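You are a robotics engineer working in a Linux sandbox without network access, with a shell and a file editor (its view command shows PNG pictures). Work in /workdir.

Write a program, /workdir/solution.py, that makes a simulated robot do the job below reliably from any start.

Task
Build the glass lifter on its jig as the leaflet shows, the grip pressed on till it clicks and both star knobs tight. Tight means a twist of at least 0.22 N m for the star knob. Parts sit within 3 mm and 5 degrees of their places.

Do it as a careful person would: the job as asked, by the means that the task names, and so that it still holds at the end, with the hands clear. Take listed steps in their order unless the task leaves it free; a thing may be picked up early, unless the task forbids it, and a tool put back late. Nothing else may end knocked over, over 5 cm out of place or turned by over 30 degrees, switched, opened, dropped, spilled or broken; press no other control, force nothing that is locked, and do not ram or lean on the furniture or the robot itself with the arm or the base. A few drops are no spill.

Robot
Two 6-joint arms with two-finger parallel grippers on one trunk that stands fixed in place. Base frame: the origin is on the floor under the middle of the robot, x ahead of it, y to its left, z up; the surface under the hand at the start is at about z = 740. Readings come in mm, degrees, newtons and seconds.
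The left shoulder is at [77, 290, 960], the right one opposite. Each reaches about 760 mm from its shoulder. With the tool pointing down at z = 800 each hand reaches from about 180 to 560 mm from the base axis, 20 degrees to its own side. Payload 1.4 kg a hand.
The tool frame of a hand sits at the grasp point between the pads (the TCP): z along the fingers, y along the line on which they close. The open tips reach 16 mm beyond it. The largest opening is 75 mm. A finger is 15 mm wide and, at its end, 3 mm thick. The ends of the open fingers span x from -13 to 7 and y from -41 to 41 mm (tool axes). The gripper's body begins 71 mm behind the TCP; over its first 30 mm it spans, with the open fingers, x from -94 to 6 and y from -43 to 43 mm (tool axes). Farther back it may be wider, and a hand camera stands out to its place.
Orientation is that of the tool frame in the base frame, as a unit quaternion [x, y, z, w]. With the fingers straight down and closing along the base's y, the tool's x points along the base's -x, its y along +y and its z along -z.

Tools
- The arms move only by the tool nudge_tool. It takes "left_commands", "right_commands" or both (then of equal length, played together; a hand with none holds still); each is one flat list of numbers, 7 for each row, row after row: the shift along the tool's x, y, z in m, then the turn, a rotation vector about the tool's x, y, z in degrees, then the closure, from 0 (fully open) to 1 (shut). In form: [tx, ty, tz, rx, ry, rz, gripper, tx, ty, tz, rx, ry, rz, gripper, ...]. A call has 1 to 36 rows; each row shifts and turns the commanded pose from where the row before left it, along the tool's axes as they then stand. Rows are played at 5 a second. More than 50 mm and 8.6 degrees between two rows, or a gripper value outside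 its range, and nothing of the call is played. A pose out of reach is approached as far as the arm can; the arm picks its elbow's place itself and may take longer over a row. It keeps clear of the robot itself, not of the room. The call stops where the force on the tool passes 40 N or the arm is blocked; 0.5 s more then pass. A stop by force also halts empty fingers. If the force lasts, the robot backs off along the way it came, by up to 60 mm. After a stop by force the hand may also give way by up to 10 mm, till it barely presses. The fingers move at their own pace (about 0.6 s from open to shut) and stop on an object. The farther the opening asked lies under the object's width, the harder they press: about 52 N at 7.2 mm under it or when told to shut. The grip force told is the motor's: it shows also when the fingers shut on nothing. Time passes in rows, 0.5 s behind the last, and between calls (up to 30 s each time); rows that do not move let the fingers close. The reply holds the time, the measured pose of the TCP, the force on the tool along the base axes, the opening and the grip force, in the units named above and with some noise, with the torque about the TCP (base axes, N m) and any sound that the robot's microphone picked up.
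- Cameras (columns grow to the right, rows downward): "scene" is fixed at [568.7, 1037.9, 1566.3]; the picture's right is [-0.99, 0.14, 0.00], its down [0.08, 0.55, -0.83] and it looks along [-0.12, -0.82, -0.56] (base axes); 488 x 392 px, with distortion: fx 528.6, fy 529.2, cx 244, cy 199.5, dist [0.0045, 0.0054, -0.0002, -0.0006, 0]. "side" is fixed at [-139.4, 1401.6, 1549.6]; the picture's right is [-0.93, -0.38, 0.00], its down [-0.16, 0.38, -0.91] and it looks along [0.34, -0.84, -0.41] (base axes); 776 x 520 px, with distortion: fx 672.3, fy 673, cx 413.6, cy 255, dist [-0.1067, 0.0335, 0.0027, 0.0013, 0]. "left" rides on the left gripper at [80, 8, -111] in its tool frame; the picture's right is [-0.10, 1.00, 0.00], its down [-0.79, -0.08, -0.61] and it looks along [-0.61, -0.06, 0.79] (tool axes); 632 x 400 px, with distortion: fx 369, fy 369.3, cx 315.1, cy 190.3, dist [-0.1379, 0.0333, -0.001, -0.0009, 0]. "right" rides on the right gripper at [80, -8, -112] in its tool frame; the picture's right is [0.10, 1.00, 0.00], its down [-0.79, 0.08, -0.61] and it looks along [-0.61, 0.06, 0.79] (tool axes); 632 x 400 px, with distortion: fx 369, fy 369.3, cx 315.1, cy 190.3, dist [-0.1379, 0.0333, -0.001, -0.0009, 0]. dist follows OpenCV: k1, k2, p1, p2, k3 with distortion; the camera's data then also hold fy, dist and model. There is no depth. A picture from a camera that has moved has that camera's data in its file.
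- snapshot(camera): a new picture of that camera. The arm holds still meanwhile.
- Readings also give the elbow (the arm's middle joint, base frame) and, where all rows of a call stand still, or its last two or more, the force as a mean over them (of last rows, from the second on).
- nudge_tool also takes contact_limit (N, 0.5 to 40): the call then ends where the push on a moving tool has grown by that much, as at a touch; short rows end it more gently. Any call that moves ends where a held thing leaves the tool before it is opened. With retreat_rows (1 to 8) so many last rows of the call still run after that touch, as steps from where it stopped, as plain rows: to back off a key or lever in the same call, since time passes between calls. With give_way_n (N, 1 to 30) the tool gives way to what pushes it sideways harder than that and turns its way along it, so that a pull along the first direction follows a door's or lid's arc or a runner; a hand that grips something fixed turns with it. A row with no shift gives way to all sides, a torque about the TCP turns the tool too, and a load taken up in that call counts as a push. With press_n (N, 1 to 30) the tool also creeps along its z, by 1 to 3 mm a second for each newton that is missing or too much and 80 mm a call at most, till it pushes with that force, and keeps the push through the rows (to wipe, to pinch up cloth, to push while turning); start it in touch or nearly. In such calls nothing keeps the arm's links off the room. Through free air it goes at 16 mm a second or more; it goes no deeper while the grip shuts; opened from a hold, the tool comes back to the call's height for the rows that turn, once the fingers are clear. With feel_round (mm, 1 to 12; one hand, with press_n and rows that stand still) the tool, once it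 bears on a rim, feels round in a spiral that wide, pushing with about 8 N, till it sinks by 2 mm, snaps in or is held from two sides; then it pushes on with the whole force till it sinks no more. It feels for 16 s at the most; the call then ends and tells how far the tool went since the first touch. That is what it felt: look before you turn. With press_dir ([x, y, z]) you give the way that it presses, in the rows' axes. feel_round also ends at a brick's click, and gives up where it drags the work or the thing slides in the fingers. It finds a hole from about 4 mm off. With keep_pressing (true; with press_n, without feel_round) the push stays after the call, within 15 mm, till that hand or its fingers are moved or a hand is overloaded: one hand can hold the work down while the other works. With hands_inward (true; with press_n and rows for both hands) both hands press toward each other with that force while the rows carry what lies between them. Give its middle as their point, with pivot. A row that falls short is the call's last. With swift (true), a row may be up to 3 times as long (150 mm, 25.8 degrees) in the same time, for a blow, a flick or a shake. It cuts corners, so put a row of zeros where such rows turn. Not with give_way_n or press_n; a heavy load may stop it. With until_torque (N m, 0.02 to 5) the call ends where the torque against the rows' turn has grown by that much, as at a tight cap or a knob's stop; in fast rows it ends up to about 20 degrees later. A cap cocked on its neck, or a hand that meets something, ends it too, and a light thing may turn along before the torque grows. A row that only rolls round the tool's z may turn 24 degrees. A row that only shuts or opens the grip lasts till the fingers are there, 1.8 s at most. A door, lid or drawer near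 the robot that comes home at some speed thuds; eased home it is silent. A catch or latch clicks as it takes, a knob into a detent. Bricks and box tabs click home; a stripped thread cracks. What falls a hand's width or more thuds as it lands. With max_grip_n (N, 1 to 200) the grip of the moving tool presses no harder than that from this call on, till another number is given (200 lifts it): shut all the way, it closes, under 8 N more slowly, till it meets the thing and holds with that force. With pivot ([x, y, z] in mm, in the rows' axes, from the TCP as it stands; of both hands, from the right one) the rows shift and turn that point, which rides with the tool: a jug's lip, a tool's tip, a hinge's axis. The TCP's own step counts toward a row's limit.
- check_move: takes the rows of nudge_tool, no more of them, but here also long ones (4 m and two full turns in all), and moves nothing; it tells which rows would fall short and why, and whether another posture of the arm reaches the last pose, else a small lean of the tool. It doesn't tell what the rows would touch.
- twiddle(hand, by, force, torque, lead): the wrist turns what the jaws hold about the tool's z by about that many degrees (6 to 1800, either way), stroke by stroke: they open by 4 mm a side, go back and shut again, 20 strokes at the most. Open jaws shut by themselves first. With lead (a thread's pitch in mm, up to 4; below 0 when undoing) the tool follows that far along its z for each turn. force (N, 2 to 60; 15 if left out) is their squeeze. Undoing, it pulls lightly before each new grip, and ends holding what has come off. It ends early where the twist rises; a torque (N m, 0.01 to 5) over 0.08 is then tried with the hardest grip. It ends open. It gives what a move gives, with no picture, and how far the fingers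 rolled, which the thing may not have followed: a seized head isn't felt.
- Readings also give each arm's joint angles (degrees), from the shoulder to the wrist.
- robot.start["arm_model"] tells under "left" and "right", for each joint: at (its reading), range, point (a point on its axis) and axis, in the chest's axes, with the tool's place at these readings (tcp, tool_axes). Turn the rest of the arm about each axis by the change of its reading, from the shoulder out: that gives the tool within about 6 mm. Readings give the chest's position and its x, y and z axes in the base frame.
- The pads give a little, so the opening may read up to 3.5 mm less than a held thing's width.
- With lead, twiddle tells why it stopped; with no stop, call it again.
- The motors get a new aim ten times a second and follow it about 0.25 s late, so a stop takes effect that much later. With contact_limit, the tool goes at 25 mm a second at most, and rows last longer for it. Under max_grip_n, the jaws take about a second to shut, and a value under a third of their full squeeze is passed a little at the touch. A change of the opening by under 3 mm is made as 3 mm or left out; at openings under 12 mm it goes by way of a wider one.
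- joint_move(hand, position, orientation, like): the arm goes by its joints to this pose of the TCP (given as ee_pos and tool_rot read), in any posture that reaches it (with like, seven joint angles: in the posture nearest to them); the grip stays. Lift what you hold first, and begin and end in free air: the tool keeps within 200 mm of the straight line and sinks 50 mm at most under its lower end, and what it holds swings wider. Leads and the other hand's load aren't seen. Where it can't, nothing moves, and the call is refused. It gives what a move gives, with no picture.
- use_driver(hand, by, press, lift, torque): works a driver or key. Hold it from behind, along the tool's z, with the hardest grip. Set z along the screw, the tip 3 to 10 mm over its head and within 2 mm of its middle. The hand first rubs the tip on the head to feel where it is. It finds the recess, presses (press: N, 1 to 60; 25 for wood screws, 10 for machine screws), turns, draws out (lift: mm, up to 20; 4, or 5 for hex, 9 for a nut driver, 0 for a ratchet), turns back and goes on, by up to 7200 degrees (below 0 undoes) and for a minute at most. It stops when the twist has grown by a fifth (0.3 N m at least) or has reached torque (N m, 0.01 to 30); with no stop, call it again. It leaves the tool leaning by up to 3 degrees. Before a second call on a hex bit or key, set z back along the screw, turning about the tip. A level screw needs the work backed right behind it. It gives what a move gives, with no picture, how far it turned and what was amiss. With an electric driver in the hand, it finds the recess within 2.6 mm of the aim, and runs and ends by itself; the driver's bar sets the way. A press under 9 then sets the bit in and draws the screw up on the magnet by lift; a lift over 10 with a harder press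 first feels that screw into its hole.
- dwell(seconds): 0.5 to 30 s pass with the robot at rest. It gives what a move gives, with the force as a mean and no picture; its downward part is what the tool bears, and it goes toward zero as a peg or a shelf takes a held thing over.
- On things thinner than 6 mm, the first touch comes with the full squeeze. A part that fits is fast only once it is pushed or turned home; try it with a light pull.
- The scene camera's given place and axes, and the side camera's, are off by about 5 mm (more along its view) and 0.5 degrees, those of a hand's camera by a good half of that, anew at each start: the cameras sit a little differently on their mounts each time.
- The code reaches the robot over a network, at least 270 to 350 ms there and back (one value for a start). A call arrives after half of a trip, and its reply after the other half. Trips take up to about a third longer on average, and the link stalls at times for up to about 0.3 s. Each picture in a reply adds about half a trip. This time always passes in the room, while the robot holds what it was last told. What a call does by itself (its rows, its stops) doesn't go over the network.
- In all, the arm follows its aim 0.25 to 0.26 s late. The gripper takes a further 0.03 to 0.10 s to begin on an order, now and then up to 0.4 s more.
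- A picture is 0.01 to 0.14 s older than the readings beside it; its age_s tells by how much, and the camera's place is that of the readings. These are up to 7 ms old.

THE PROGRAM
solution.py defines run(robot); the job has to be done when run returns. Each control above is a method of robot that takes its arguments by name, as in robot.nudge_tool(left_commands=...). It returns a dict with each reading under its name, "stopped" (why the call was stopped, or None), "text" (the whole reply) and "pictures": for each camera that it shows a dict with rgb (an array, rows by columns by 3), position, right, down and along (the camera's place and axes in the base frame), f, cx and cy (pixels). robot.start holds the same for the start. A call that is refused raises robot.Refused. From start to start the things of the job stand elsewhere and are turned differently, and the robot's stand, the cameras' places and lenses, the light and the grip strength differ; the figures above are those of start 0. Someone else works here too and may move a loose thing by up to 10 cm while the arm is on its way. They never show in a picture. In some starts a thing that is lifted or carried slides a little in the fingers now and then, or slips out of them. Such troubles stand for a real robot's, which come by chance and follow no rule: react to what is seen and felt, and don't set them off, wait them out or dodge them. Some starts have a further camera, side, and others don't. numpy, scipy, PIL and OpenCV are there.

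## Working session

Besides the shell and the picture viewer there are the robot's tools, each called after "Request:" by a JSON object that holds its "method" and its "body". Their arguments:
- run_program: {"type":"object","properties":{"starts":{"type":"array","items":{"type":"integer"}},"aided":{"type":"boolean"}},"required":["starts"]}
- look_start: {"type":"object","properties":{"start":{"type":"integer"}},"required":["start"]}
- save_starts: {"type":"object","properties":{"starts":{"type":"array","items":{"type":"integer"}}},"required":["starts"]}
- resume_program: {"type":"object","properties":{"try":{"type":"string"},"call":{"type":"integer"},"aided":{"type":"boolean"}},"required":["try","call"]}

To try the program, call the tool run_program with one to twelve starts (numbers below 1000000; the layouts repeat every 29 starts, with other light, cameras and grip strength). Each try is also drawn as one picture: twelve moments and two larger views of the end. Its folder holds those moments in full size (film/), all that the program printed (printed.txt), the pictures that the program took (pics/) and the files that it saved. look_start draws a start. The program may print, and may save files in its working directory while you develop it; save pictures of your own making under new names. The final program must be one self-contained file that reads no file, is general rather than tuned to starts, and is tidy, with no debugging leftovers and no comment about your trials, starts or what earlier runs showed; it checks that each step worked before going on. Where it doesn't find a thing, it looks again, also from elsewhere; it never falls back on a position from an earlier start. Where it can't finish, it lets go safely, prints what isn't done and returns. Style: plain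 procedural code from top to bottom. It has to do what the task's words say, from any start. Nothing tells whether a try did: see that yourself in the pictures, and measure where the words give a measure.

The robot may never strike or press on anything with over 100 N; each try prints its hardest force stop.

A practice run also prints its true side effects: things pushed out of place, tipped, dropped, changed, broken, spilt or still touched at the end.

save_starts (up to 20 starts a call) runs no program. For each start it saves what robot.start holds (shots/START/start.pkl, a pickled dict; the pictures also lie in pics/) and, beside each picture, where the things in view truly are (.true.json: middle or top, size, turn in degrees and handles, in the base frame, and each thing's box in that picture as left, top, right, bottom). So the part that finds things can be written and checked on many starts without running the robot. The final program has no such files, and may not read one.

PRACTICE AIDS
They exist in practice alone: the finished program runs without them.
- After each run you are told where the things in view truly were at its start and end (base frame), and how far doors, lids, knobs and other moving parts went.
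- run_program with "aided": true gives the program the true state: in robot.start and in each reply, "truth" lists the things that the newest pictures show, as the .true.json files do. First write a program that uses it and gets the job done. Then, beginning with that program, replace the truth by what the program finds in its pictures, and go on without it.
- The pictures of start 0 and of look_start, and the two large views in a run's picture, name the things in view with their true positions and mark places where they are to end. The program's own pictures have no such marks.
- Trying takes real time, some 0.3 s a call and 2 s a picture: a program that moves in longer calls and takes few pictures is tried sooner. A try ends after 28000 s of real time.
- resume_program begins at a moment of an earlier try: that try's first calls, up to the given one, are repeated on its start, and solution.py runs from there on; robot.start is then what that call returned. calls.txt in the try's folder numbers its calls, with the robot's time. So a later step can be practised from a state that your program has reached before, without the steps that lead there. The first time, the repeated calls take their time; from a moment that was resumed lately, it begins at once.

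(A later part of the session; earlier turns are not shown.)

```bash
cd /workdir && cat src/85_build.py src/90_run.py
```

```text
# ------------------------------------------------------------------ building

ENDS = dict(pad=(1, -1), spring=(1, -1), body=(0,), grip=(0,), knob=(1, -1))
# height: of the part's place above the jig; clear, entry: heights above that place, clear of what stands there and
# just before the close fit begins; press: the push that seats it, N; proud: how much higher a seated part may read;
# play: how far off its middle a seated part can be; feel: the steps, along and across, of a search for its place
FITTING = dict(pad=dict(height=0.0, clear=26, entry=7, press=4.0, proud=3.0, play=1.2, feel=(1.2, 1.5)),
               spring=dict(height=8.5, clear=54, entry=25, press=0.0, proud=5.0, play=1.5, feel=(1.5, 1.5)),
               body=dict(height=8.0, clear=56, entry=24, press=8.0, proud=6.0, play=1.2, feel=(3.2, 1.2)),
               grip=dict(height=47.2, clear=26, entry=8, press=4.0, proud=4.0, play=0.0, feel=(2.5, 1.2)),
               knob=dict(height=41.0, clear=28, entry=10, press=3.0, proud=3.0, play=0.7, feel=(1.3, 1.3)))
FEELING = (0, 0), (0, 0), (1, 0), (-1, 0), (0, 1), (0, -1), (2, 0), (-2, 0), (1, 1.5), (-1, -1.5), (1, -1.5), (-1, 1.5)
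REST = dict(pad=0.0, spring=PAD_THICK, body=6.7, grip=46.7)
KNOB_SEAT = 33.0
LOBE = SYMMETRY['knob']


def mounted(kind=None):
    """The parts on the jig, from left to right."""
    parts = [t for t in STATE['things'] if 'mounted' in t and kind in (None, t['kind'])]
    return sorted(parts, key=lambda t: -t['mounted'][0, 3])


def loose(kind=None):
    return [t for t in STATE['things'] if 'mounted' not in t and kind in (None, t['kind'])]


def set_mounted(thing, place):
    thing.update(mounted=place, pose=STATE['jig'] @ place)


def drawn_place(kind, end):
    """A part's place in the jig's frame as the leaflet draws it: the pads' tabs point outward."""
    return frame(rz(180 * (end < 0)), [end * SEAT, 0, FITTING[kind]['height']])


def place_of(kind, end):
    """A part's place in the jig's frame, going by where the parts under it truly stand."""
    place = drawn_place(kind, end)
    if kind != 'pad':
        left, right = (t['mounted'][:2, 3] for t in mounted('pad'))
        place[:3, :3] = rz(np.degrees(np.arctan2(*(left - right)[::-1])))
        place[:2, 3] = (left + right + end * (left - right)) / 2
    return place


def locate_work(h, p, hiding=()):
    """The jig's frame as this hand sees it from here; the parts on it count most, as they have some play.

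    Past the body or the grip in the hand little but the long edges shows: then earlier looks tell the place along them.
    """
    arm = ARM[h]
    camera = camera_pose(p)
    expected = inv(camera) @ STATE['jig'] @ shift([arm['along'], 0, 0])
    blockers = [(inv(camera) @ thing['pose'], SHAPE[thing['kind']]) for thing in hiding]
    if arm['held']:
        blockers.append((inv(arm['mount']) @ arm['in hand'], SHAPE[arm['held']['kind']]))
    along = dict(body=0.3, grip=0.8).get(arm['held'] and arm['held']['kind'], 3)
    parts = [moved(t['mounted'], SHAPE[t['kind']]) for t in mounted()]
    whole = join(SHAPE['jig'], PINS, *parts)
    distance = np.linalg.norm(apply(expected, whole['edges'][:, POINT]), axis=1)
    whole['edges'][:, WEIGHT] /= np.maximum(1, distance / 260) ** 2
    sigma = [along, 3, 1.5, 0.5, 0.5, 0.7]
    m = max((fit(p, expected, whole, sigma, expected @ shift([0, aside, 0]), reaches, None, blockers)
             for aside, reaches in ((0, (12, 6, 3, 2.5)), (0, (5, 3, 2.5)), (-4, (6, 3, 2.5)), (4, (6, 3, 2.5)))),
            key=lambda tried: tried['score'])
    log(h, 'jig', untwist(inv(STATE['jig']) @ camera @ m['T']), m['score'], m['count'])  #D
    if m['score'] < 0.45 or m['count'] < 35:
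        show('nojig', p, m)  #D
        return camera @ expected
    arm['along'] += 0.25 * np.clip((inv(expected) @ m['T'])[0, 3], -3, 3)
    if len(parts) > 1:
        work, tool = join(*parts), apply(inv(camera @ m['T']), tool_pose(h)[:3, 3])
        work['edges'][:, WEIGHT] /= 1 + (np.linalg.norm(work['edges'][:, :2] - tool[:2], axis=1) / 80) ** 2
        close = fit(p, m['T'], work, [1, 1, 0.1, 0.05, 0.05, 0.2], None, (4, 2.5), None, blockers)
        log(h, 'work', untwist(inv(m['T']) @ close['T']), close['score'], close['count'])  #D
        m = close if close['score'] > 0.5 and close['count'] > 30 else m
    show('jig', p, m, STATE.get('last held') if arm['held'] else None)  #D
    return camera @ m['T']


def way_in(h, place):
    """The poses through which the held part goes into its place.

    A pad dips its inner side between two pins first. The grip has hardly any play between the shoulders: one end dips
    in first and slides up to its shoulder.
    """
    kind = ARM[h]['held']['kind']
    if kind == 'pad':
        return [place @ frame(ry(-5), [4.5, 0, 5.5]), place @ frame(ry(-5), [-1.5, 0, 5]), place @ shift([-0.7, 0, 0])]
    if kind != 'grip':
        return [place]
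    ways = [[place @ frame(ry(6 * s), [-4 * s, 0, 11]), place @ frame(ry(6 * s), [3 * s, 0, 11]),
             place @ shift([3 * s, 0, 4]), place @ shift([0.5 * s, 0, 0])] for s in (1, -1)]
    tools = [[STATE['jig'] @ way[0] @ frame(rz(a)) @ inv(ARM[h]['in hand']) for a in (0, 180)] for way in ways]
    return ways[int(np.argmin([min(strain(h, [T]) + (180 - lean_of(T)) / 40 for T in pair) for pair in tools]))]


def bring(h, place):
    """Brings the held part to just above a place on the jig. Gives the tool's pose for that place."""
    arm = ARM[h]
    clear, entry = (FITTING[arm['held']['kind']][key] for key in ('clear', 'entry'))
    place = place @ best_turn(h, STATE['jig'] @ place)
    goal = STATE['jig'] @ place @ inv(arm['in hand'])
    travel(h, raised(goal, clear))
    for look in range(5):
        p = snapshot(h)
        check_hold(h, p)
        goal = locate_work(h, p) @ place @ inv(arm['in hand'])
        point = arm['in hand'][:3, 3]
        error = error_of(h, raised(goal, entry), point)
        log(h, 'bring', look, error)  #D
        if look == 0:
            go_straight(h, raised(goal, clear), 4)
            go_straight(h, raised(goal, entry + 2), 5)
        elif np.abs(error / [0.9, 0.9, 3.5, 2, 2, 2]).max() < 0.4 + 0.3 * look:
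            break
        else:
            settle(h, raised(goal, entry), point, (0.5, 2.5, 1.2, 0.4 if arm['held']['kind'] == 'body' else 1.0), 6)
    return goal


def insert(h, way, goal):
    """Lowers the held part into its place. Gives whether it went all the way down."""
    arm = ARM[h]
    fitting = FITTING[arm['held']['kind']]
    to_tool = inv(STATE['jig'] @ way[0]) @ goal
    arm['press'] = 0.5
    for place in way:
        goal = STATE['jig'] @ place @ to_tool
        go_straight(h, goal, 2.0)
        log(h, 'insert', error_of(h, goal, arm['in hand'][:3, 3]), STATE['reply'][h + '_force'])  #D
    if fitting['press']:
        bear(h, fitting['press'])
    log(h, 'pressed', error_of(h, goal, arm['in hand'][:3, 3]), STATE['reply'][h + '_force'])  #D
    return error_of(h, goal, arm['in hand'][:3, 3])[2] > -fitting['proud']


def overlook(h):
    """A picture of the whole jig, taken across it."""
    options = [(backed_off(STATE['jig'] @ pointing([0, 0, 30], turn - 90, pitch), 125), abs(turn) / 20 + pitch / 30)
               for turn in (0, 15, -15, 30, -30) for pitch in (0, 10, 20, 30)]
    travel(h, min(options, key=lambda option: pose_cost(h, option[0], option[0], 0, ()) + option[1])[0], 0.0)
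    return snapshot(h)


def inspect(h, p, thing, place):
    """Looks whether a part sits in its place, and notes where it is. Near its place, a part lies low and level only if
    it has gone in."""
    kind = thing['kind']
    fitting, work = FITTING[kind], locate_work(h, p, [thing])
    if kind == 'spring':
        place = frame(place[:3, :3], [*place[:2, 3], PAD_THICK])
    expected = work @ nearest_turn(kind, place, inv(work) @ thing['pose'])
    level = (0.5, 0.3) if kind == 'spring' else (3, 2)
    turns, others = TURNS['knob'] if kind == 'knob' else (), neighbours(p, thing)
    m = max((match_part(p, kind, expected, level, radius, turns, None, others) for radius in (1.5, 5)),
            key=lambda tried: tried['score'])
    if kind == 'pad' and tab_count(m) < -4:
        m = judge(p, thing, kind, m['pose'], FLAT, 3.0)
    show('placed', p, m)  #D
    off = untwist(inv(nearest_turn(kind, work @ place, m['pose'])) @ m['pose'])
    log(kind, 'placed', off.round(1), m['score'], m['count'])  #D
    if m['score'] < (0.42 if kind == 'spring' else 0.5):
        return False
    thing['pose'] = m['pose']
    lean = np.hypot(*off[3:5] / dict(knob=(6, 6), grip=(9, 3.5)).get(kind, (3.5, 3.5)))
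    if np.hypot(*off[:2]) > 4.5 or off[2] > fitting['proud'] or lean > 1 or (kind != 'knob' and abs(off[5]) > 4):
        return False
    seen = inv(work) @ m['pose']
    aside = np.clip(seen[:2, 3] - place[:2, 3], -fitting['play'], fitting['play'])
    turn = nearest_turn(kind, place, seen) if kind in ('spring', 'grip') else seen
    set_mounted(thing, frame(rz(yaw_of(turn)), [*place[:2, 3] + aside, REST.get(kind, seen[2, 3])]))
    if kind == 'body':
        middle = nearest_turn(kind, thing['mounted'], np.eye(4)) @ shift([0, 0, -thing['mounted'][2, 3]])
        for pad, spring, end in zip(mounted('pad'), mounted('spring'), ENDS['pad']):
            set_mounted(pad, middle @ drawn_place('pad', end))
            set_mounted(spring, raised(pad['mounted'], PAD_THICK))
    return True


def gauge(h, place):
    """Rests the held knob on the stud, beside its hole. The height at which it stops tells by how much the camera
    misjudges its distance; gives the place, corrected for that."""
    arm = ARM[h]
    beside = shift([7 * np.sign(place[0, 3]), 0, 0]) @ place
    goal = bring(h, beside)
    insert(h, [beside], goal)
    higher = place[2, 3] - STUD_TOP - error_of(h, goal, arm['in hand'][:3, 3])[2]
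    ray = (inv(STATE['jig']) @ goal)[:3, :3] @ unit(arm['in hand'][:3, 3] - arm['mount'][:3, 3])
    log(h, 'gauge', higher, ray)  #D
    arm['press'] = 0.0
    go_straight(h, raised(goal, FITTING['knob']['clear']), 5)
    return shift(ray * np.clip(higher / ray[2], -4, 4)) @ place


def put(h, place):
    """Fits the held part into its place and checks it. Gives whether it sits there."""
    arm = ARM[h]
    thing = arm['held']
    fitting, way = FITTING[thing['kind']], way_in(h, gauge(h, place) if thing['kind'] == 'knob' else place)
    for step in FEELING:
        shifted = [shift([*np.multiply(step, fitting['feel']), 0]) @ T for T in way]
        goal = bring(h, shifted[0])
        if insert(h, shifted, goal):
            release(h)
            return inspect(h, overlook(h) if thing['kind'] in ('body', 'grip') else snapshot(h), thing, place)
        arm['press'] = 0.0
        go_straight(h, raised(goal, fitting['clear']), 5)
    lay_aside(h)
    return False


def recover(h):
    """Deals with a part that has slipped: sets it down if it still hangs in the fingers, and finds it again."""
    arm = ARM[h]
    thing, trail = arm['held'], arm['trail']
    say('slipped', thing['kind'], arm['width'], trail[-1], tool_pose(h)[:3, 3])  #D
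    checkpoint('slip%d' % len(STATE['robot'].calls))  #D
    show('slip', snapshot(h))  #D
    while arm['held']:
        likely = np.linspace(trail[-1], tool_pose(h)[:3, 3], 8)
        arm.update({'hold width': arm['width'], 'press': 0.0, 'hold score': None})
        try:
            if arm['width'] < 2.5:
                let_go(h, 0.0, raised(tool_pose(h), 40))
                search(thing, likely)
                say('found', thing['kind'], thing['pose'][:3, 3], lean_of(thing['pose']))  #D
            else:
                go_straight(h, raised(tool_pose(h), 25), 5)
                p = snapshot(h)
                m = fit_held(h, p)
                show('awry', p, m)  #D
                say('awry', untwist(arm['mount'] @ m['T'] @ inv(arm['first in hand'])), m['score'])  #D
                arm['in hand'] = arm['mount'] @ m['T'] if m['score'] > 0.5 else arm['in hand']
                lay_aside(h)
        except Slipped:
            continue


def distance_out(thing):
    return min(np.linalg.norm(thing['pose'][:2, 3] - shoulder(h)[:2]) for h in HANDS)


def carry(h, thing, grasp, stop=None, place=None):
    """Takes a part to a stop on the table, else to its place on the jig, else aside. Gives whether it is mounted."""
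    try:
        if not take(h, thing, grasp):
            thing['misses'] = thing.get('misses', 0) + 1
            if thing['misses'] % 5 == 0 and family(thing['kind']) in AREA:
                examine(thing, thing['pose'][:3, 3])
            return False
        if stop is not None:
            set_down(h, stop @ best_turn(h, stop) @ inv(ARM[h]['in hand']))
        elif place is not None:
            thing['bound for'] = STATE['jig'] @ place
            return put(h, place)
        else:
            lay_aside(h)
    except Slipped:
        recover(h)
    except Failed as reason:
        say('carry failed:', reason)  #D
        if not ARM[h]['held']:
            raise
        recover(h)
    return False


def make_room(thing):
    """Helps a part that no hand can take: draws it to a better place, or else puts a loose neighbour aside."""
    plan = plan_rake(thing)
    if plan[0] < np.inf:
        return rake(thing, plan)
    for other in sorted(loose(), key=lambda t: apart(t['pose'], thing['pose']))[1:]:
        points = apply(other['pose'], load_points(other['kind']))
        gap = np.linalg.norm(points[:, :2] - thing['pose'][:2, 3], axis=1).min()
        _, h, grasp = best_move(other, None, True)
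        if gap < 90 and h is not None:
            return carry(h, other, grasp)
    raise Failed('a %s lies out of reach' % family(thing['kind']))


def set_right(thing):
    """Takes up a part that has fallen over, or lies on the jig, and stands it on the table."""
    _, h, grasp = best_move(thing, None, True)
    log('set right', thing['kind'], _, h, h and 180 - lean_of(grasp))  #D
    if h is None:
        make_room(thing)
    else:
        carry(h, thing, grasp)


def gather():
    """Brings those parts nearer that could hardly be taken once the first ones stand on the jig."""
    for thing in sorted(STATE['things'], key=distance_out):
        kind = family(thing['kind'])
        goal = STATE['jig'] @ drawn_place(kind, ENDS[kind][0] * np.sign(thing['pose'][1, 3] - STATE['jig'][1, 3]))
        earlier = [dict(kind=other, pose=STATE['jig'] @ drawn_place(other, end))
                   for other in list(ENDS)[:list(ENDS).index(kind)] for end in ENDS[other]]
        for _ in range(5):
            STATE['things'] += earlier
            later = min(hold_costs(h, thing, thing['pose'], True)[:, np.array(PITCHES) <= 40].min() for h in HANDS)
            del STATE['things'][len(STATE['things']) - len(earlier):]
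            if later < 3.5 or distance_out(thing) < 480 or not earlier or thing['kind'] in LYING:
                break
            stops = [frame(goal[:3, :3] if kind == 'body' else rz(yaw_of(thing['pose']) + turn), [*place, TABLE])
                     for place in free_spots(thing, goal) for turn in ((0, 45, -45) if kind == 'grip' else (0,))]
            cost, h, grasp, stop = min([(*best_move(thing, stop, False), stop) for stop in stops]
                                       + [(np.inf, None, None, None)], key=lambda plan: plan[0])
            log('gather', kind, distance_out(thing), later, cost, h)  #D
            plan = plan_rake(thing) if cost > 5.5 else [np.inf]
            if plan[0] < (-0.5 if h else np.inf):
                rake(thing, plan)
            elif h is None:
                break
            else:
                carry(h, thing, grasp, stop)


def on_stud(knob):
    """The place of the stud on which a loose knob seems to sit, or None."""
    seen = inv(STATE['jig']) @ knob['pose']
    place = place_of('knob', 1 if seen[0, 3] > 0 else -1)
    sits = knob['kind'] in ('knob', 'knob stray') and apart(seen, place) < 16 and seen[2, 3] > 25 and lean_of(seen) < 15
    return frame(rz(yaw_of(seen)), place[:3, 3]) if sits else None


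def has_caught(knob):
    """Whether a knob sits on a stud after all. There it has taken the thread, and lifting it would lift the work."""
    if on_stud(knob) is not None:
        search(knob, [knob['pose'][:3, 3]])
    place = on_stud(knob)
    if place is not None:
        knob['kind'] = 'knob'
        set_mounted(knob, place)
    return place is not None


def mount(kind):
    """Puts one more part of a kind in its place, righting, regripping or drawing it nearer as needed. Gives it."""
    for _ in range(24):
        for knob in (t for t in loose() if kind == family(t['kind']) == 'knob'):
            if has_caught(knob):
                return knob
        astray = [t for t in loose() if t['kind'] in LYING or (t['kind'] != kind and on_jig(t['pose']))]
        if astray:
            set_right(astray[0])
            continue
        taken = [np.sign(round(t['mounted'][0, 3] / SEAT)) for t in mounted(kind)]
        pairs = zip(sorted(loose(kind), key=lambda t: -t['pose'][1, 3]), [e for e in ENDS[kind] if e not in taken])
        thing, end = min(pairs, key=lambda pair: distance_out(pair[0]))
        place = place_of(kind, end)
        _, h, grasp, stop = plan_move(thing, STATE['jig'] @ place)
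        log('plan', kind, end, _, h, h and 180 - lean_of(grasp), stop is not None)  #D
        if h is None:
            make_room(thing)
        elif carry(h, thing, grasp, stop, place):
            return thing
    raise Failed('a %s does not go into its place' % kind)


def press_home(grip):
    """Presses on the grip with shut fingers until it clicks."""
    for along in (0, 22, -22):
        poses = [grip['mounted'] @ pointing([along, 0, GRIP_TOP + 7 * abs(np.sin(np.radians(pitch)))], turn, pitch)
                 @ shift([1, 0, -16]) for pitch in PITCHES for turn in range(0, 360, 45)]
        options = [(h, T, STATE['jig'] @ T) for h in HANDS for T in poses]
        h, place, goal = min(options, key=lambda o: pose_cost(o[0], raised(o[2], 3), raised(o[2], 30), 6, [grip])
                             + ((172 - lean_of(o[1])) / 15) ** 2)
        travel(h, raised(goal, 25), 6.0)
        goal = locate_work(h, snapshot(h)) @ place
        go_straight(h, raised(goal, 6), 4)
        settle(h, raised(goal, 6), [0, 0, 16], (1.5, 3, 4, 4), 4)
        STATE['heard'], ARM[h]['press'] = '', 0.5
        go_straight(h, goal, 2.5)
        for force in (6, 14, 22, 28, 33, 38, 42):
            stopped = bear(h, force, 2)['stopped']
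            log(h, 'press', force, error_of(h, goal, [0, 0, 16]), STATE['reply'][h + '_force'], STATE['heard'])  #D
            clicked = 'snap' in STATE['heard'] or 'click' in STATE['heard']
            if clicked or stopped or np.hypot(*error_of(h, goal, [0, 0, 16])[:2]) > 8:
                break
        bear(h, 0.0, 4)
        go_straight(h, raised(goal, 40), 6)
        if clicked:
            return
    raise Failed('the grip does not click')


def plan_strokes(knob):
    """Plans how to turn a knob: hand, pitch, the hand's turn at the start of a stroke, and the stroke."""
    best, turns = (-np.inf,), np.arange(540, -180, -6)
    for h, pitch in itertools.product(HANDS, PITCHES[:6]):
        poses = [shift(knob['pose'][:3, 3] - 3 * UP) @ grasp_pose('knob', turn, pitch, 0) for turn in turns[:60]]
        easy = [pose_cost(h, T, backed_off(T, 15), 54, [knob]) < 3.6 for T in poses] * 2
        for first in range(60):
            room = 6 * (np.argmin(easy[first:first + 40] + [False]) - 1)
            stroke = LOBE * (np.floor((room - 12) / LOBE - 0.5) + 0.5)
            if stroke > 0:
                worth = stroke + 0.2 * room - 1.5 * pitch
                best = max(best, (worth, h, pitch, turns[first] - (room - stroke) / 2, stroke))
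    if len(best) == 1:
        raise Failed('a knob cannot be turned from any side')
    return best[1:]


def swing(h, centre, pitch, first, last, sink=0.0):
    """Turns the hand about a knob's axis, from one turn to another."""
    n = 2 + int(abs(last - first) / 5)
    path = [joints_for(h, shift(centre - s * UP) @ grasp_pose('knob', turn, pitch, 0), 8)
            for turn, s in zip(np.linspace(first, last, n), np.linspace(0, sink, n))]
    if any(q is None for q in path):
        raise Failed('a knob is out of reach')
    follow(h, path[1:], 31)


def tighten(h):
    """Twists the knob in the fingers with a set torque. Gives whether it stands against that."""
    arm = ARM[h]
    set_fingers(h, 0.0, 6, max_grip_n=200)
    start, torque = yaw_of(tool_pose(h)), 0.5
    for _ in range(14):
        before = yaw_of(tool_pose(h))
        reply = play(h, [neutral(h, arm['q']) + give(h, arm['q'], np.zeros(3), [0, 0, -torque])] * 4)
        step, felt = wrap(before - yaw_of(tool_pose(h))), reply[h + '_ft_torque'][2]
        log(h, 'tighten', torque, step, felt, arm['width'])  #D
        tight = felt > 0.6 and step < 2.5
        if tight or wrap(start - yaw_of(tool_pose(h))) > 35:
            break
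        torque = min(torque + 0.15, 1.25)
    bear(h, 0.0, 2)
    return tight


def screw_down(knob):
    """Runs a knob down its stud with light strokes, in which the fingers slip at the seat, and then tightens it."""
    h, pitch, first, stroke = plan_strokes(knob)
    log('strokes', h, pitch, first, stroke)  #D
    arm, grasp, wide = ARM[h], grasp_pose('knob', first, pitch, 0), GRASP['knob']['width'] + 12
    travel(h, raised(shift(knob['pose'][:3, 3]) @ grasp, 30), wide)
    due, tight = None, False
    for count in range(int(10 * 360 / stroke)):
        p = snapshot(h)
        work = locate_work(h, p)
        m = match_part(p, 'knob', work @ knob['mounted'], (1.5, 1), 4, TURNS['knob'], None, neighbours(p, knob))
        show('knob', p, m)  #D
        seen = inv(work) @ m['pose']
        if m['score'] > 0.55:
            set_mounted(knob, frame(rz(yaw_of(seen)), seen[:3, 3]))
        centre = apply(work, knob['mounted'][:3, 3])
        lag = 0.0 if due is None else wrap(yaw_of(knob['mounted']) - due, LOBE)
        log(h, 'knob', count, seen[:3, 3], lag, m['score'])  #D
        due = yaw_of(knob['mounted']) - stroke
        if count == 0:
            go_straight(h, shift(centre) @ grasp, 5)
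        settle(h, shift(centre) @ grasp, [0, 0, 10], (1.5, 1.5, 3, 4), 4)
        if abs(lag) > 8 and knob['mounted'][2, 3] < KNOB_SEAT + 2.5:
            tight, due = tighten(h), None
        else:
            set_fingers(h, 0.0, 6, max_grip_n=12)
            arm['press'] = 1.5
            swing(h, centre, pitch, first, first - stroke, 1.25 * stroke / 360)
            reply = STATE['reply']  #D
            log(h, 'stroke', arm['width'], reply[h + '_ft_torque'][2], reply[h + '_force'], error_of(h, shift(centre) @ grasp_pose('knob', first - stroke, pitch, 0), [0, 0, 10]))  #D
            arm['press'] = 0.0
        play(h, [neutral(h, arm['q'])] * 3, [wide] * 3)
        if tight:
            let_go(h, wide, raised(tool_pose(h), 58))
            return
        swing(h, centre, pitch, first - wrap(first - yaw_of(tool_pose(h)) - 180 - 90) - 90, first)
    let_go(h, wide, raised(tool_pose(h), 58))
    raise Failed('a knob does not come tight')


def begin(robot):
    """Sets up the state from the first readings."""
    STATE.clear()
    STATE.update(robot=robot, sightings=[], things=[], heard='')
    for h in HANDS:
        raw = robot.start['pictures'][h]
        tool = frame(Rotation.from_quat(robot.start[h + '_tool_rot']).as_matrix(), robot.start[h + '_ee_pos'])
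        axes = Rotation.from_matrix(np.array([raw['right'], raw['down'], raw['along']]).T).as_matrix()
        mount = inv(tool) @ frame(axes, raw['position'])
        ARM[h] = {'errors': ARM_MEAN, 'mount': mount, 'stated mount': mount, 'asked': OPEN, 'weight': 0.0,
                  'drag': np.array([BIAS - FRICTION, BIAS + FRICTION]), 'breakaway': np.array([BREAKAWAY] * 2),
                  'press': 0.0, 'along': 0.0, 'held': None, 'parked': False}
    note(robot.start)
    for h in HANDS:
        anchor(h)


def build():
    """Follows the leaflet step by step."""
    survey()
    checkpoint('survey')  #D
    gather()
    checkpoint('gather')  #D
    for kind, count in COUNT.items():
        for _ in range(count):
            thing = mount(kind)
            checkpoint('%s%d' % (kind, _))  #D
            if kind == 'grip':
                press_home(thing)
                checkpoint('clicked')  #D
            if kind == 'knob':
                screw_down(thing)
                checkpoint('tight%d' % _)  #D
    for knob in mounted('knob'):
        if knob is not thing:
            screw_down(knob)


def clear_hands():
    """Sets down whatever is still held and takes both hands away from the work."""
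    for h in HANDS:
        try:
            if ARM[h]['held']:
                recover(h)
            park(h)
        except (Failed, STATE['robot'].Refused) as reason:
            print('The %s hand stays where it is: %s.' % (h, reason))


def run(robot):
    begin(robot)
    try:
        build()
        print('The glass lifter is built: the grip has clicked and both knobs are tight.')
    except (Failed, robot.Refused) as reason:
        left_over = ', '.join(family(t['kind']) for t in loose())
        print('Not finished: %s. Not mounted: %s.' % (reason, left_over or 'none of the parts found'))
    if 'room' in STATE:
        clear_hands()
```

```bash
cd /workdir && cat src/80_handle.py src/70_look.py
```

```text
# ------------------------------------------------------------------ taking and setting down

def nearest_turn(kind, T, like):
    """Of a part's equivalent poses, the one that is turned most like another pose."""
    turn = yaw_of(inv(T) @ like)
    return T @ frame(rz(turn - wrap(turn, SYMMETRY[kind]) if SYMMETRY[kind] else turn))


def look_at(h, thing, likely):
    """Brings a loose part's pose up to date. False if it lies on another side, or the hand had to leave to find it."""
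    p = snapshot(h)
    if 'stray' in thing['kind']:
        thing['pose'] = locate_work(h, p) @ thing['by jig']
        return True
    m = recheck(p, thing)
    show('look_' + thing['kind'], p, m)  #D
    if m is None:
        search(thing, [likely[:3, 3]])
        return False
    same = m['kind'] == thing['kind']
    thing.update(kind=m['kind'], pose=nearest_turn(m['kind'], m['pose'], likely))
    log(h, 'look', thing['kind'], untwist(inv(likely) @ thing['pose']), m['score'], m['count'])  #D
    return same


def look_again(h, thing):
    """Finds a part after the fingers have touched it."""
    if 'stray' in thing['kind']:
        search(thing, [thing['pose'][:3, 3]])
    else:
        look_at(h, thing, thing['pose'])


def take(h, thing, grasp):
    """Picks a part up. False if it lay elsewhere or did not come along; its pose is then up to date."""
    arm, kind = ARM[h], thing['kind']
    g = GRASP[kind]
    planned = on_table(thing['pose'])
    goal = planned @ grasp
    thing.setdefault('tried', []).append((h, goal))
    low, opening = max(24, TOP[kind] - g['tips'] + 8), g['width'] + GAP
    if pose_cost(h, goal, backed_off(goal, 55), opening, [thing]) == np.inf:
        opening = g['width'] + NARROW_GAP
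    for back in (low + 40, low):
        if back > low:
            travel(h, backed_off(goal, back), opening)
        else:
            go_straight(h, backed_off(goal, back), 10)
        if not look_at(h, thing, planned):
            return False
        found = thing['pose'] @ frame(rz(yaw_of(inv(thing['pose']) @ planned) if g['turns'] is ROUND else 0))
        goal = found @ grasp
        if apart(goal, planned @ grasp) > 12 or abs(yaw_of(inv(planned) @ found)) > 8 or joints_for(h, goal, 3) is None:
            return False
    go_straight(h, goal, 5)
    settle(h, goal, [0, 0, 10], (1.0, 1.0, 2.0, 2.0), 5)
    before = tool_pose(h)
    width = set_fingers(h, 0.0, 7, max_grip_n=g['squeeze'])
    log(h, 'closed', width, 'error', untwist(inv(goal) @ before), 'after', untwist(inv(goal) @ tool_pose(h)))  #D
    if (width < 6 if 'stray' in kind else abs(width - g['width'] + 1) > 4.5):
        let_go(h, opening, backed_off(goal, low + 40))
        look_again(h, thing)
        return False
    if not on_jig(thing['pose']) and lean_of(thing['pose']) < 3:
        thing['home'] = thing['pose']
    in_hand = inv(before) @ thing['pose']
    in_hand[1, 3] -= apply(in_hand, [*grasp[:2, 3], g['pinch']])[1]
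    arm.update({'held': thing, 'in hand': in_hand, 'first in hand': in_hand, 'hold width': width, 'hold score': None,
                'weight': WEIGHT_OF[family(kind)], 'trail': [before[:3, 3]]})
    go_straight(h, raised(tool_pose(h), 58 if on_jig(thing['pose']) else 28), 6)
    if kind not in LYING:
        check_hold(h, snapshot(h))
    return True


def rake(thing, plan):
    """Draws a part over the table with shut fingers, and finds where it came to lie."""
    _, h, R, pull, aside, length = plan
    log('rake', thing['kind'], plan[0], h, 180 - lean_of(R), pull, aside, length)  #D
    planned = thing['pose']
    thing.setdefault('tried', []).append((h, rake_pose(thing, R, pull, aside)))
    travel(h, raised(rake_pose(thing, R, pull, aside), 35), 0.0)
    if not look_at(h, thing, planned):
        return
    start = rake_pose(thing, R, pull, aside)
    end = shift((length + 8) * pull) @ start
    if apart(thing['pose'], planned) > 15 or any(joints_for(h, T, 3) is None for T in (start, end)):
        return
    go_straight(h, raised(start, 14), 6)
    go_straight(h, start, 3)
    settle(h, start, [0, 0, 16], (2.0, 1.2, 4.0, 4.0), 4)
    go_straight(h, end, 6)
    show('raked', snapshot(h))  #D
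    go_straight(h, shift(35 * UP - 8 * pull) @ end, 6)
    thing['pose'] = drawn_along(thing, R, pull, aside, length)[-1]
    look_again(h, thing)


def let_go(h, width, away):
    """Opens the fingers and leaves straight."""
    ARM[h].update(held=None, weight=0.0, press=0.0)
    play(h, [neutral(h, ARM[h]['q'])] * 5, [width] * 5, max_grip_n=200)
    if go_straight(h, drawn_in(h, away), 7)['stopped']:
        go_straight(h, drawn_in(h, away), 7)


def fit_held(h, p):
    """Fits the held part in the hand's own picture. It can slide along the pads and swing between them."""
    arm = ARM[h]
    kind, in_hand = arm['held']['kind'], arm['in hand']
    shape, to_camera = SHAPE[kind], inv(arm['mount'])

    def fit_near(pose, spread, start=None):
        to_part = adjoint(inv(pose) @ shift([0, 0, 10]))
        prior = np.linalg.inv(to_part @ np.diag(np.square(spread)) @ to_part.T)
        if kind == 'spring':
            ray = np.r_[unit(inv(to_camera @ pose)[:3, 3]), 0, 0, 0]
            prior += 30 * np.outer(ray, ray) + np.diag([0, 0, 0, 1, 1, 1e4])
        return fit(p, to_camera @ pose, shape, prior, start, (9, 5, 3, 2.5) if spread[0] > 1 else (3, 2.5))

    spread = [3, 1, 4, 1, 1.5, 1] if kind == 'spring' else [4, 1, 4, 2, 6, 3]
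    m, before = fit_near(in_hand, spread), arm['hold score']
    if before:
        same = fit_near(in_hand, [0.2, 0.2, 0.2, 0.2, 0.3, 0.2])
        m = same if same['score'] > max(m['score'], before) - 0.14 else m
    enough, margin = min(0.72, (before or 0.85) - 0.2), 0.1
    for swing, sunk in itertools.product((0, -8, 8, -16, 16, -30, 30, -45, 45, -60, 60), (0, 0.35, 0.7)):
        if m['score'] > (enough if abs(swing) < 20 else 0.55):
            break
        pose = frame(ry(swing), [0, 0, 10]) @ shift([0, 0, -10]) @ in_hand @ shift([0, 0, -sunk * DEPTH[family(kind)]])
        start = slide(p, to_camera @ pose, shape, 36, 3)[0]
        if kind == 'knob':
            start = spin(p, start, shape, TURNS[kind])
        tried = fit_near(pose, spread, start)
        if tried['score'] > m['score'] + margin:
            m, margin = tried, 0.0
    return m


def check_hold(h, p):
    """Measures how the part sits in the hand."""
    arm = ARM[h]
    m = fit_held(h, p)
    log(h, 'held', arm['held']['kind'], arm['width'], untwist(arm['mount'] @ m['T'] @ inv(arm['in hand'])), m['score'], m['count'])  #D
    STATE['last held'] = m  #D
    show('held', p, m)  #D
    arm['trail'].append(tool_pose(h)[:3, 3])
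    if m['score'] < 0.45:
        raise Slipped(h)
    arm.update({'in hand': arm['mount'] @ m['T'], 'hold score': m['score']})
    allowed = [9, 9, 0.55 * DEPTH[arm['held']['kind']], 14, 14, 90]
    if np.abs(untwist(inv(arm['first in hand']) @ arm['in hand']) / allowed).max() > 1:
        raise Slipped(h)


def best_turn(h, goal):
    """The turn of the held part, among those that fit its place, at which the hand sets it down most easily."""
    arm = ARM[h]
    thing = arm['held']
    g = GRASP[thing['kind']]
    turns = [frame(rz(a)) for a in (g['turns'] if thing['kind'] != 'pad' else (0,))]
    poses = [goal @ turn @ inv(arm['in hand']) for turn in turns]
    costs = [min(placing_cost(h, raised(T, 3), g['width'] + 10, thing), 20 + strain(h, [T])) for T in poses]
    log(h, 'best turn', min(costs))  #D
    return turns[int(np.argmin(costs))]


def release(h):
    """Lets the held part go where it stands. The hand leaves upward, or backward if the part is to topple."""
    arm = ARM[h]
    thing, T = arm['held'], tool_pose(h)
    thing.update(kind=family(thing['kind']), pose=T @ arm['in hand'] @ LYING.get(thing['kind'], np.eye(4)),
                 tumbled=thing['kind'] in LYING)
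    let_go(h, min(OPEN, arm['hold width'] + 13), raised(T, 58) if lean_of(thing['pose']) < 15 else backed_off(T, 58))


def set_down(h, goal):
    """Sets the held part down on the table, at a pose of the tool, and looks how it lies."""
    thing = ARM[h]['held']
    travel(h, raised(goal, 28))
    go_straight(h, goal, 4)
    bear(h, 3.0)
    show('down', snapshot(h))  #D
    release(h)
    T = thing['pose']
    thing['pose'] = frame(rz(yaw_of(rotm(unit(np.cross(T[:3, 2], UP)) * lean_of(T)) @ T[:3, :3])), [*T[:2, 3], TABLE])
    look_at(h, thing, thing['pose'])


def lay_aside(h):
    """Sets the held part down on a free place on the table, as nearly upright as the hand can turn it without one
    finger coming to lie under it."""
    arm = ARM[h]
    thing, in_hand = arm['held'], arm['in hand']
    now = thing['pose'] = tool_pose(h) @ in_hand
    up = (in_hand @ LYING.get(thing['kind'], np.eye(4)))[:3, 2]
    axis, full = unit(np.cross(up, UP) + [0, 1e-6, 0]), np.degrees(np.arccos(np.clip(-up[2], -1, 1)))
    load, hand = apply(in_hand, load_points(thing['kind'])), hand_points(h, arm['width'] + 13)
    home, options = thing.get('home', now), []
    places = [*free_spots(thing, now), home[:2, 3], now[:2, 3]]
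    for tilt in {min(full, tilt) for tilt in (0, 15, 28, 40, 46, 52, 58, 66, 74, 82)}:
        R = FLIP @ rotm(-tilt * axis)
        if abs(R[2, 1]) > 0.85:
            continue
        drop = max(0.0, (load @ R[2]).min() - (hand @ R[2]).min() + 1)
        middle = np.r_[(R @ (load.min(0) + load.max(0)) / 2)[:2], (load @ R[2]).min() - drop]
        for place, turn in itertools.product(places, range(0, 360, 30)):
            T = frame(rz(turn + yaw_of(home) - yaw_of(R @ in_hand[:3, :3])), [*place, TABLE]) @ frame(R, -middle)
            cost = min(pose_cost(h, raised(T, 3), raised(T, 55), arm['width'] + 13, [thing]), 40 + strain(h, [T]))
            if cost < np.inf:
                crowded = 30 - gap_to_things(apply(T, load), [thing], 30)
                options.append((cost + (full - tilt) / 4 + drop / 2 + crowded / 6 + 20 * (crowded > 29), T))
    if not options:
        raise Failed('there is no place for a %s' % family(thing['kind']))
    log(h, 'lay aside', thing['kind'], full, min(o[0] for o in options))  #D
    set_down(h, min(options, key=lambda option: option[0])[1])


# ------------------------------------------------------------------ looking around

PARK = {h: pointing([240, 490 * SIDE[h], 950], 40 * SIDE[h]) for h in HANDS}
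# place of the tool, its yaw and its pitch
SURVEY = dict(left=[((360, 270, 960), 85, 0), ((370, 430, 955), -90, 0), ((400, 260, 980), 5, 10),
                    ((370, 150, 955), -90, 0), ((400, 90, 950), -25, 12), ((380, 200, 950), -50, 0)],
              right=[((340, -380, 960), -85, 0), ((360, -510, 955), 72, 0), ((400, -360, 980), -10, 10),
                     ((370, -230, 955), 90, 0), ((400, -170, 950), 25, 12), ((380, -280, 950), 50, 0)])


def travel(h, goal, width=None):
    """Takes a hand to a pose by a clear way; the other hand makes room first."""
    arm = ARM[h]
    if goal is not PARK[h]:
        park(OTHER[h])
    arm['parked'] = goal is PARK[h]
    width = arm['asked'] if width is None else width
    return follow(h, route(h, goal, width), 16 if arm['held'] else 28, width)


def park(h):
    if not ARM[h]['parked']:
        travel(h, PARK[h])


def sweep(h, views, aside=(0, 0, 0)):
    """Takes pictures from high above everything on the table, the last one with open fingers."""
    pictures = []
    for view in views:
        q = joints_for(h, shift(aside) @ pointing(*view), 8)
        if q is not None:
            follow(h, [q], 28, OPEN if view is views[-1] else 0.0)
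            pictures.append(snapshot(h))
    follow(h, [joints_for(h, PARK[h], 8)], 28, 0.0)
    return pictures


def first_look():
    """Looks over the table with both hands and finds how their cameras sit."""
    pictures = [develop(h, STATE['robot'].start['pictures'][h]) for h in HANDS]
    for h in HANDS:
        follow(h, [joints_for(h, PARK[h], 8)], 28)
    for h in HANDS:
        pictures += sweep(h, SURVEY[h])
        fit_mount(h, [p for p in pictures if p['hand'] == h])
        ARM[h].update(parked=True, lens=pictures[-2])
    return pictures


def shown_from(p, camera, places):
    X = apply(inv(camera), places)
    return in_view(X, project(p, X), p['mask']) * np.clip((640 - np.linalg.norm(X, axis=1)) / 240, 0, 1)


def look_around(places, wanted, views):
    """Yields pictures, each from where a hand's camera shows most of the wanted places not shown before."""
    places, options = np.c_[places, np.full(len(places), TABLE)], []
    for h, bearing, reach, turn, pitch in itertools.product(HANDS, range(-60, 61, 15), (260, 340, 420),
                                                            range(-105, 106, 35), (0, 15)):
        T = pointing(shoulder(h) + rz(bearing) @ [reach, 0, -35], bearing + turn, pitch)
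        if strain(h, [T]) < 3 and abs(T[1, 3]) < 560 and clearance(apply(T, hand_points(h, 0))) > 20:
            options.append((h, T, shown_from(ARM[h]['lens'], T @ ARM[h]['mount'], places)))
    for _ in range(views):
        h, T, shown = options.pop(int(np.argmax([option[2] @ wanted for option in options])))
        wanted = wanted * (1 - 0.85 * shown)
        travel(h, T, 0.0)
        yield snapshot(h)


def look_for(thing, likely, views):
    """Yields pictures taken in search of a part, first around some likely places, each with its best match or None."""
    places = GRID[5::10, 5::10].reshape(-1, 2)
    off = np.linalg.norm(places[:, None] - np.array(likely)[None, :, :2], axis=2).min(1)
    inside = (STATE['room'][5::10, 5::10].ravel() <= TABLE) & (places[:, 0] < 800) & (np.abs(places[:, 1] + 100) < 620)
    for p in look_around(places, inside * (0.004 + np.exp(-(off / 110) ** 4)), views):
        m = spot(p, thing, None, 0.0)
        show('search', p, m)  #D
        m and log('spotted', m['kind'], m['pose'][:3, 3], lean_of(m['pose']), m['score'], m['merit'])  #D
        yield p, m


def examine(thing, place):
    """Looks at a place from four sides. Gives whether a small part shows there, and if so notes its bulk."""
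    options, taken, pictures = [], [], []
    others, around = surroundings(thing, place), place + circle(15, 8, n=8)
    for h, turn, pitch, side in itertools.product(HANDS, range(0, 360, 20), (-25, 0, 20), (-80, 80)):
        T = pointing([*place[:2], TABLE + 25], turn, pitch) @ shift([45, side, -130])
        if strain(h, [T]) < 3 and clearance(apply(T, hand_points(h, 0)), [thing]) > 20:
            eye = apply(T, ARM[h]['mount'][:3, 3])
            options.append((h, T, unit(eye - place), crossings(others, around, eye)[0].mean() + strain(h, [T]) / 15))
    while options and len(pictures) < 4:
        spread = [min((np.linalg.norm(o[2] - way) for way in taken), default=o[2][2]) - o[3] for o in options]
        h, T, way, _ = options.pop(int(np.argmax(spread)))
        travel(h, T, 0.0)
        p = snapshot(h)
        p['camera'] = STATE['jig'] @ inv(locate_work(h, p)) @ camera_pose(p)
        show('examine', p)  #D
        taken.append(way)
        pictures.append(p)
    points = carve(pictures, thing, place) if len(pictures) > 1 else None
    log('examined', place, np.round(taken, 1).tolist(), points is not None)  #D
    if points is not None:
        note_bulk(thing, points, pictures)
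    return points is not None


def search(thing, likely):
    """Finds a part that is not where it was. A small one that does not lie plainly in the open is examined closely."""
    kind, found, examined = family(thing['kind']), [], []
    for p, m in look_for(thing, likely, 12):
        found += [m] if m else []
        seen_twice = m and any(apart(m['pose'], other['pose']) < 8 for other in found[:-1])
        if seen_twice or (m and m['merit'] > (0.7 if kind in AREA else 0.45)):
            break
        for place in blobs(p, thing)[:2] if kind in AREA and not m else ():
            if all(np.linalg.norm(place - other) > 40 for other in examined):
                examined.append(place)
                if examine(thing, place):
                    return
    if not found:
        raise Failed('a %s cannot be found' % kind)
    m = max(found, key=lambda tried: tried['merit'])
    if m['merit'] < 0.7:
        found += [again for _, again in look_for(thing, [m['pose'][:3, 3]], 2) if again]
        m = max(found, key=lambda tried: tried['merit'])
    thing.update(kind=m['kind'], pose=m['pose'])


def survey():
    """Finds the jig and the parts, calibrates the arms and maps the room."""
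    pictures, further = first_look(), [(-45, 0), (20, -70), (0, 70)]
    while not find_jig(pictures):
        if not further:
            raise Failed('the jig cannot be found')
        ahead, outward = further.pop(0)
        for h in HANDS:
            pictures += sweep(h, SURVEY[h][3:], (ahead, outward * SIDE[h], 0))
    missing = []
    for kind, count in COUNT.items():
        found = take_stock(pictures, kind)[:count]
        STATE['things'] += found
        missing += [dict(kind=kind)] * (count - len(found))
    map_room(pictures)
    unseen = GRID[(STATE['bare'] == 0) & (GRID[..., 0] > STATE['jig'][0, 3] - 180)][::200]
    for thing in map(dict, missing):
        search(thing, unseen)
        STATE['things'].append(thing)
```

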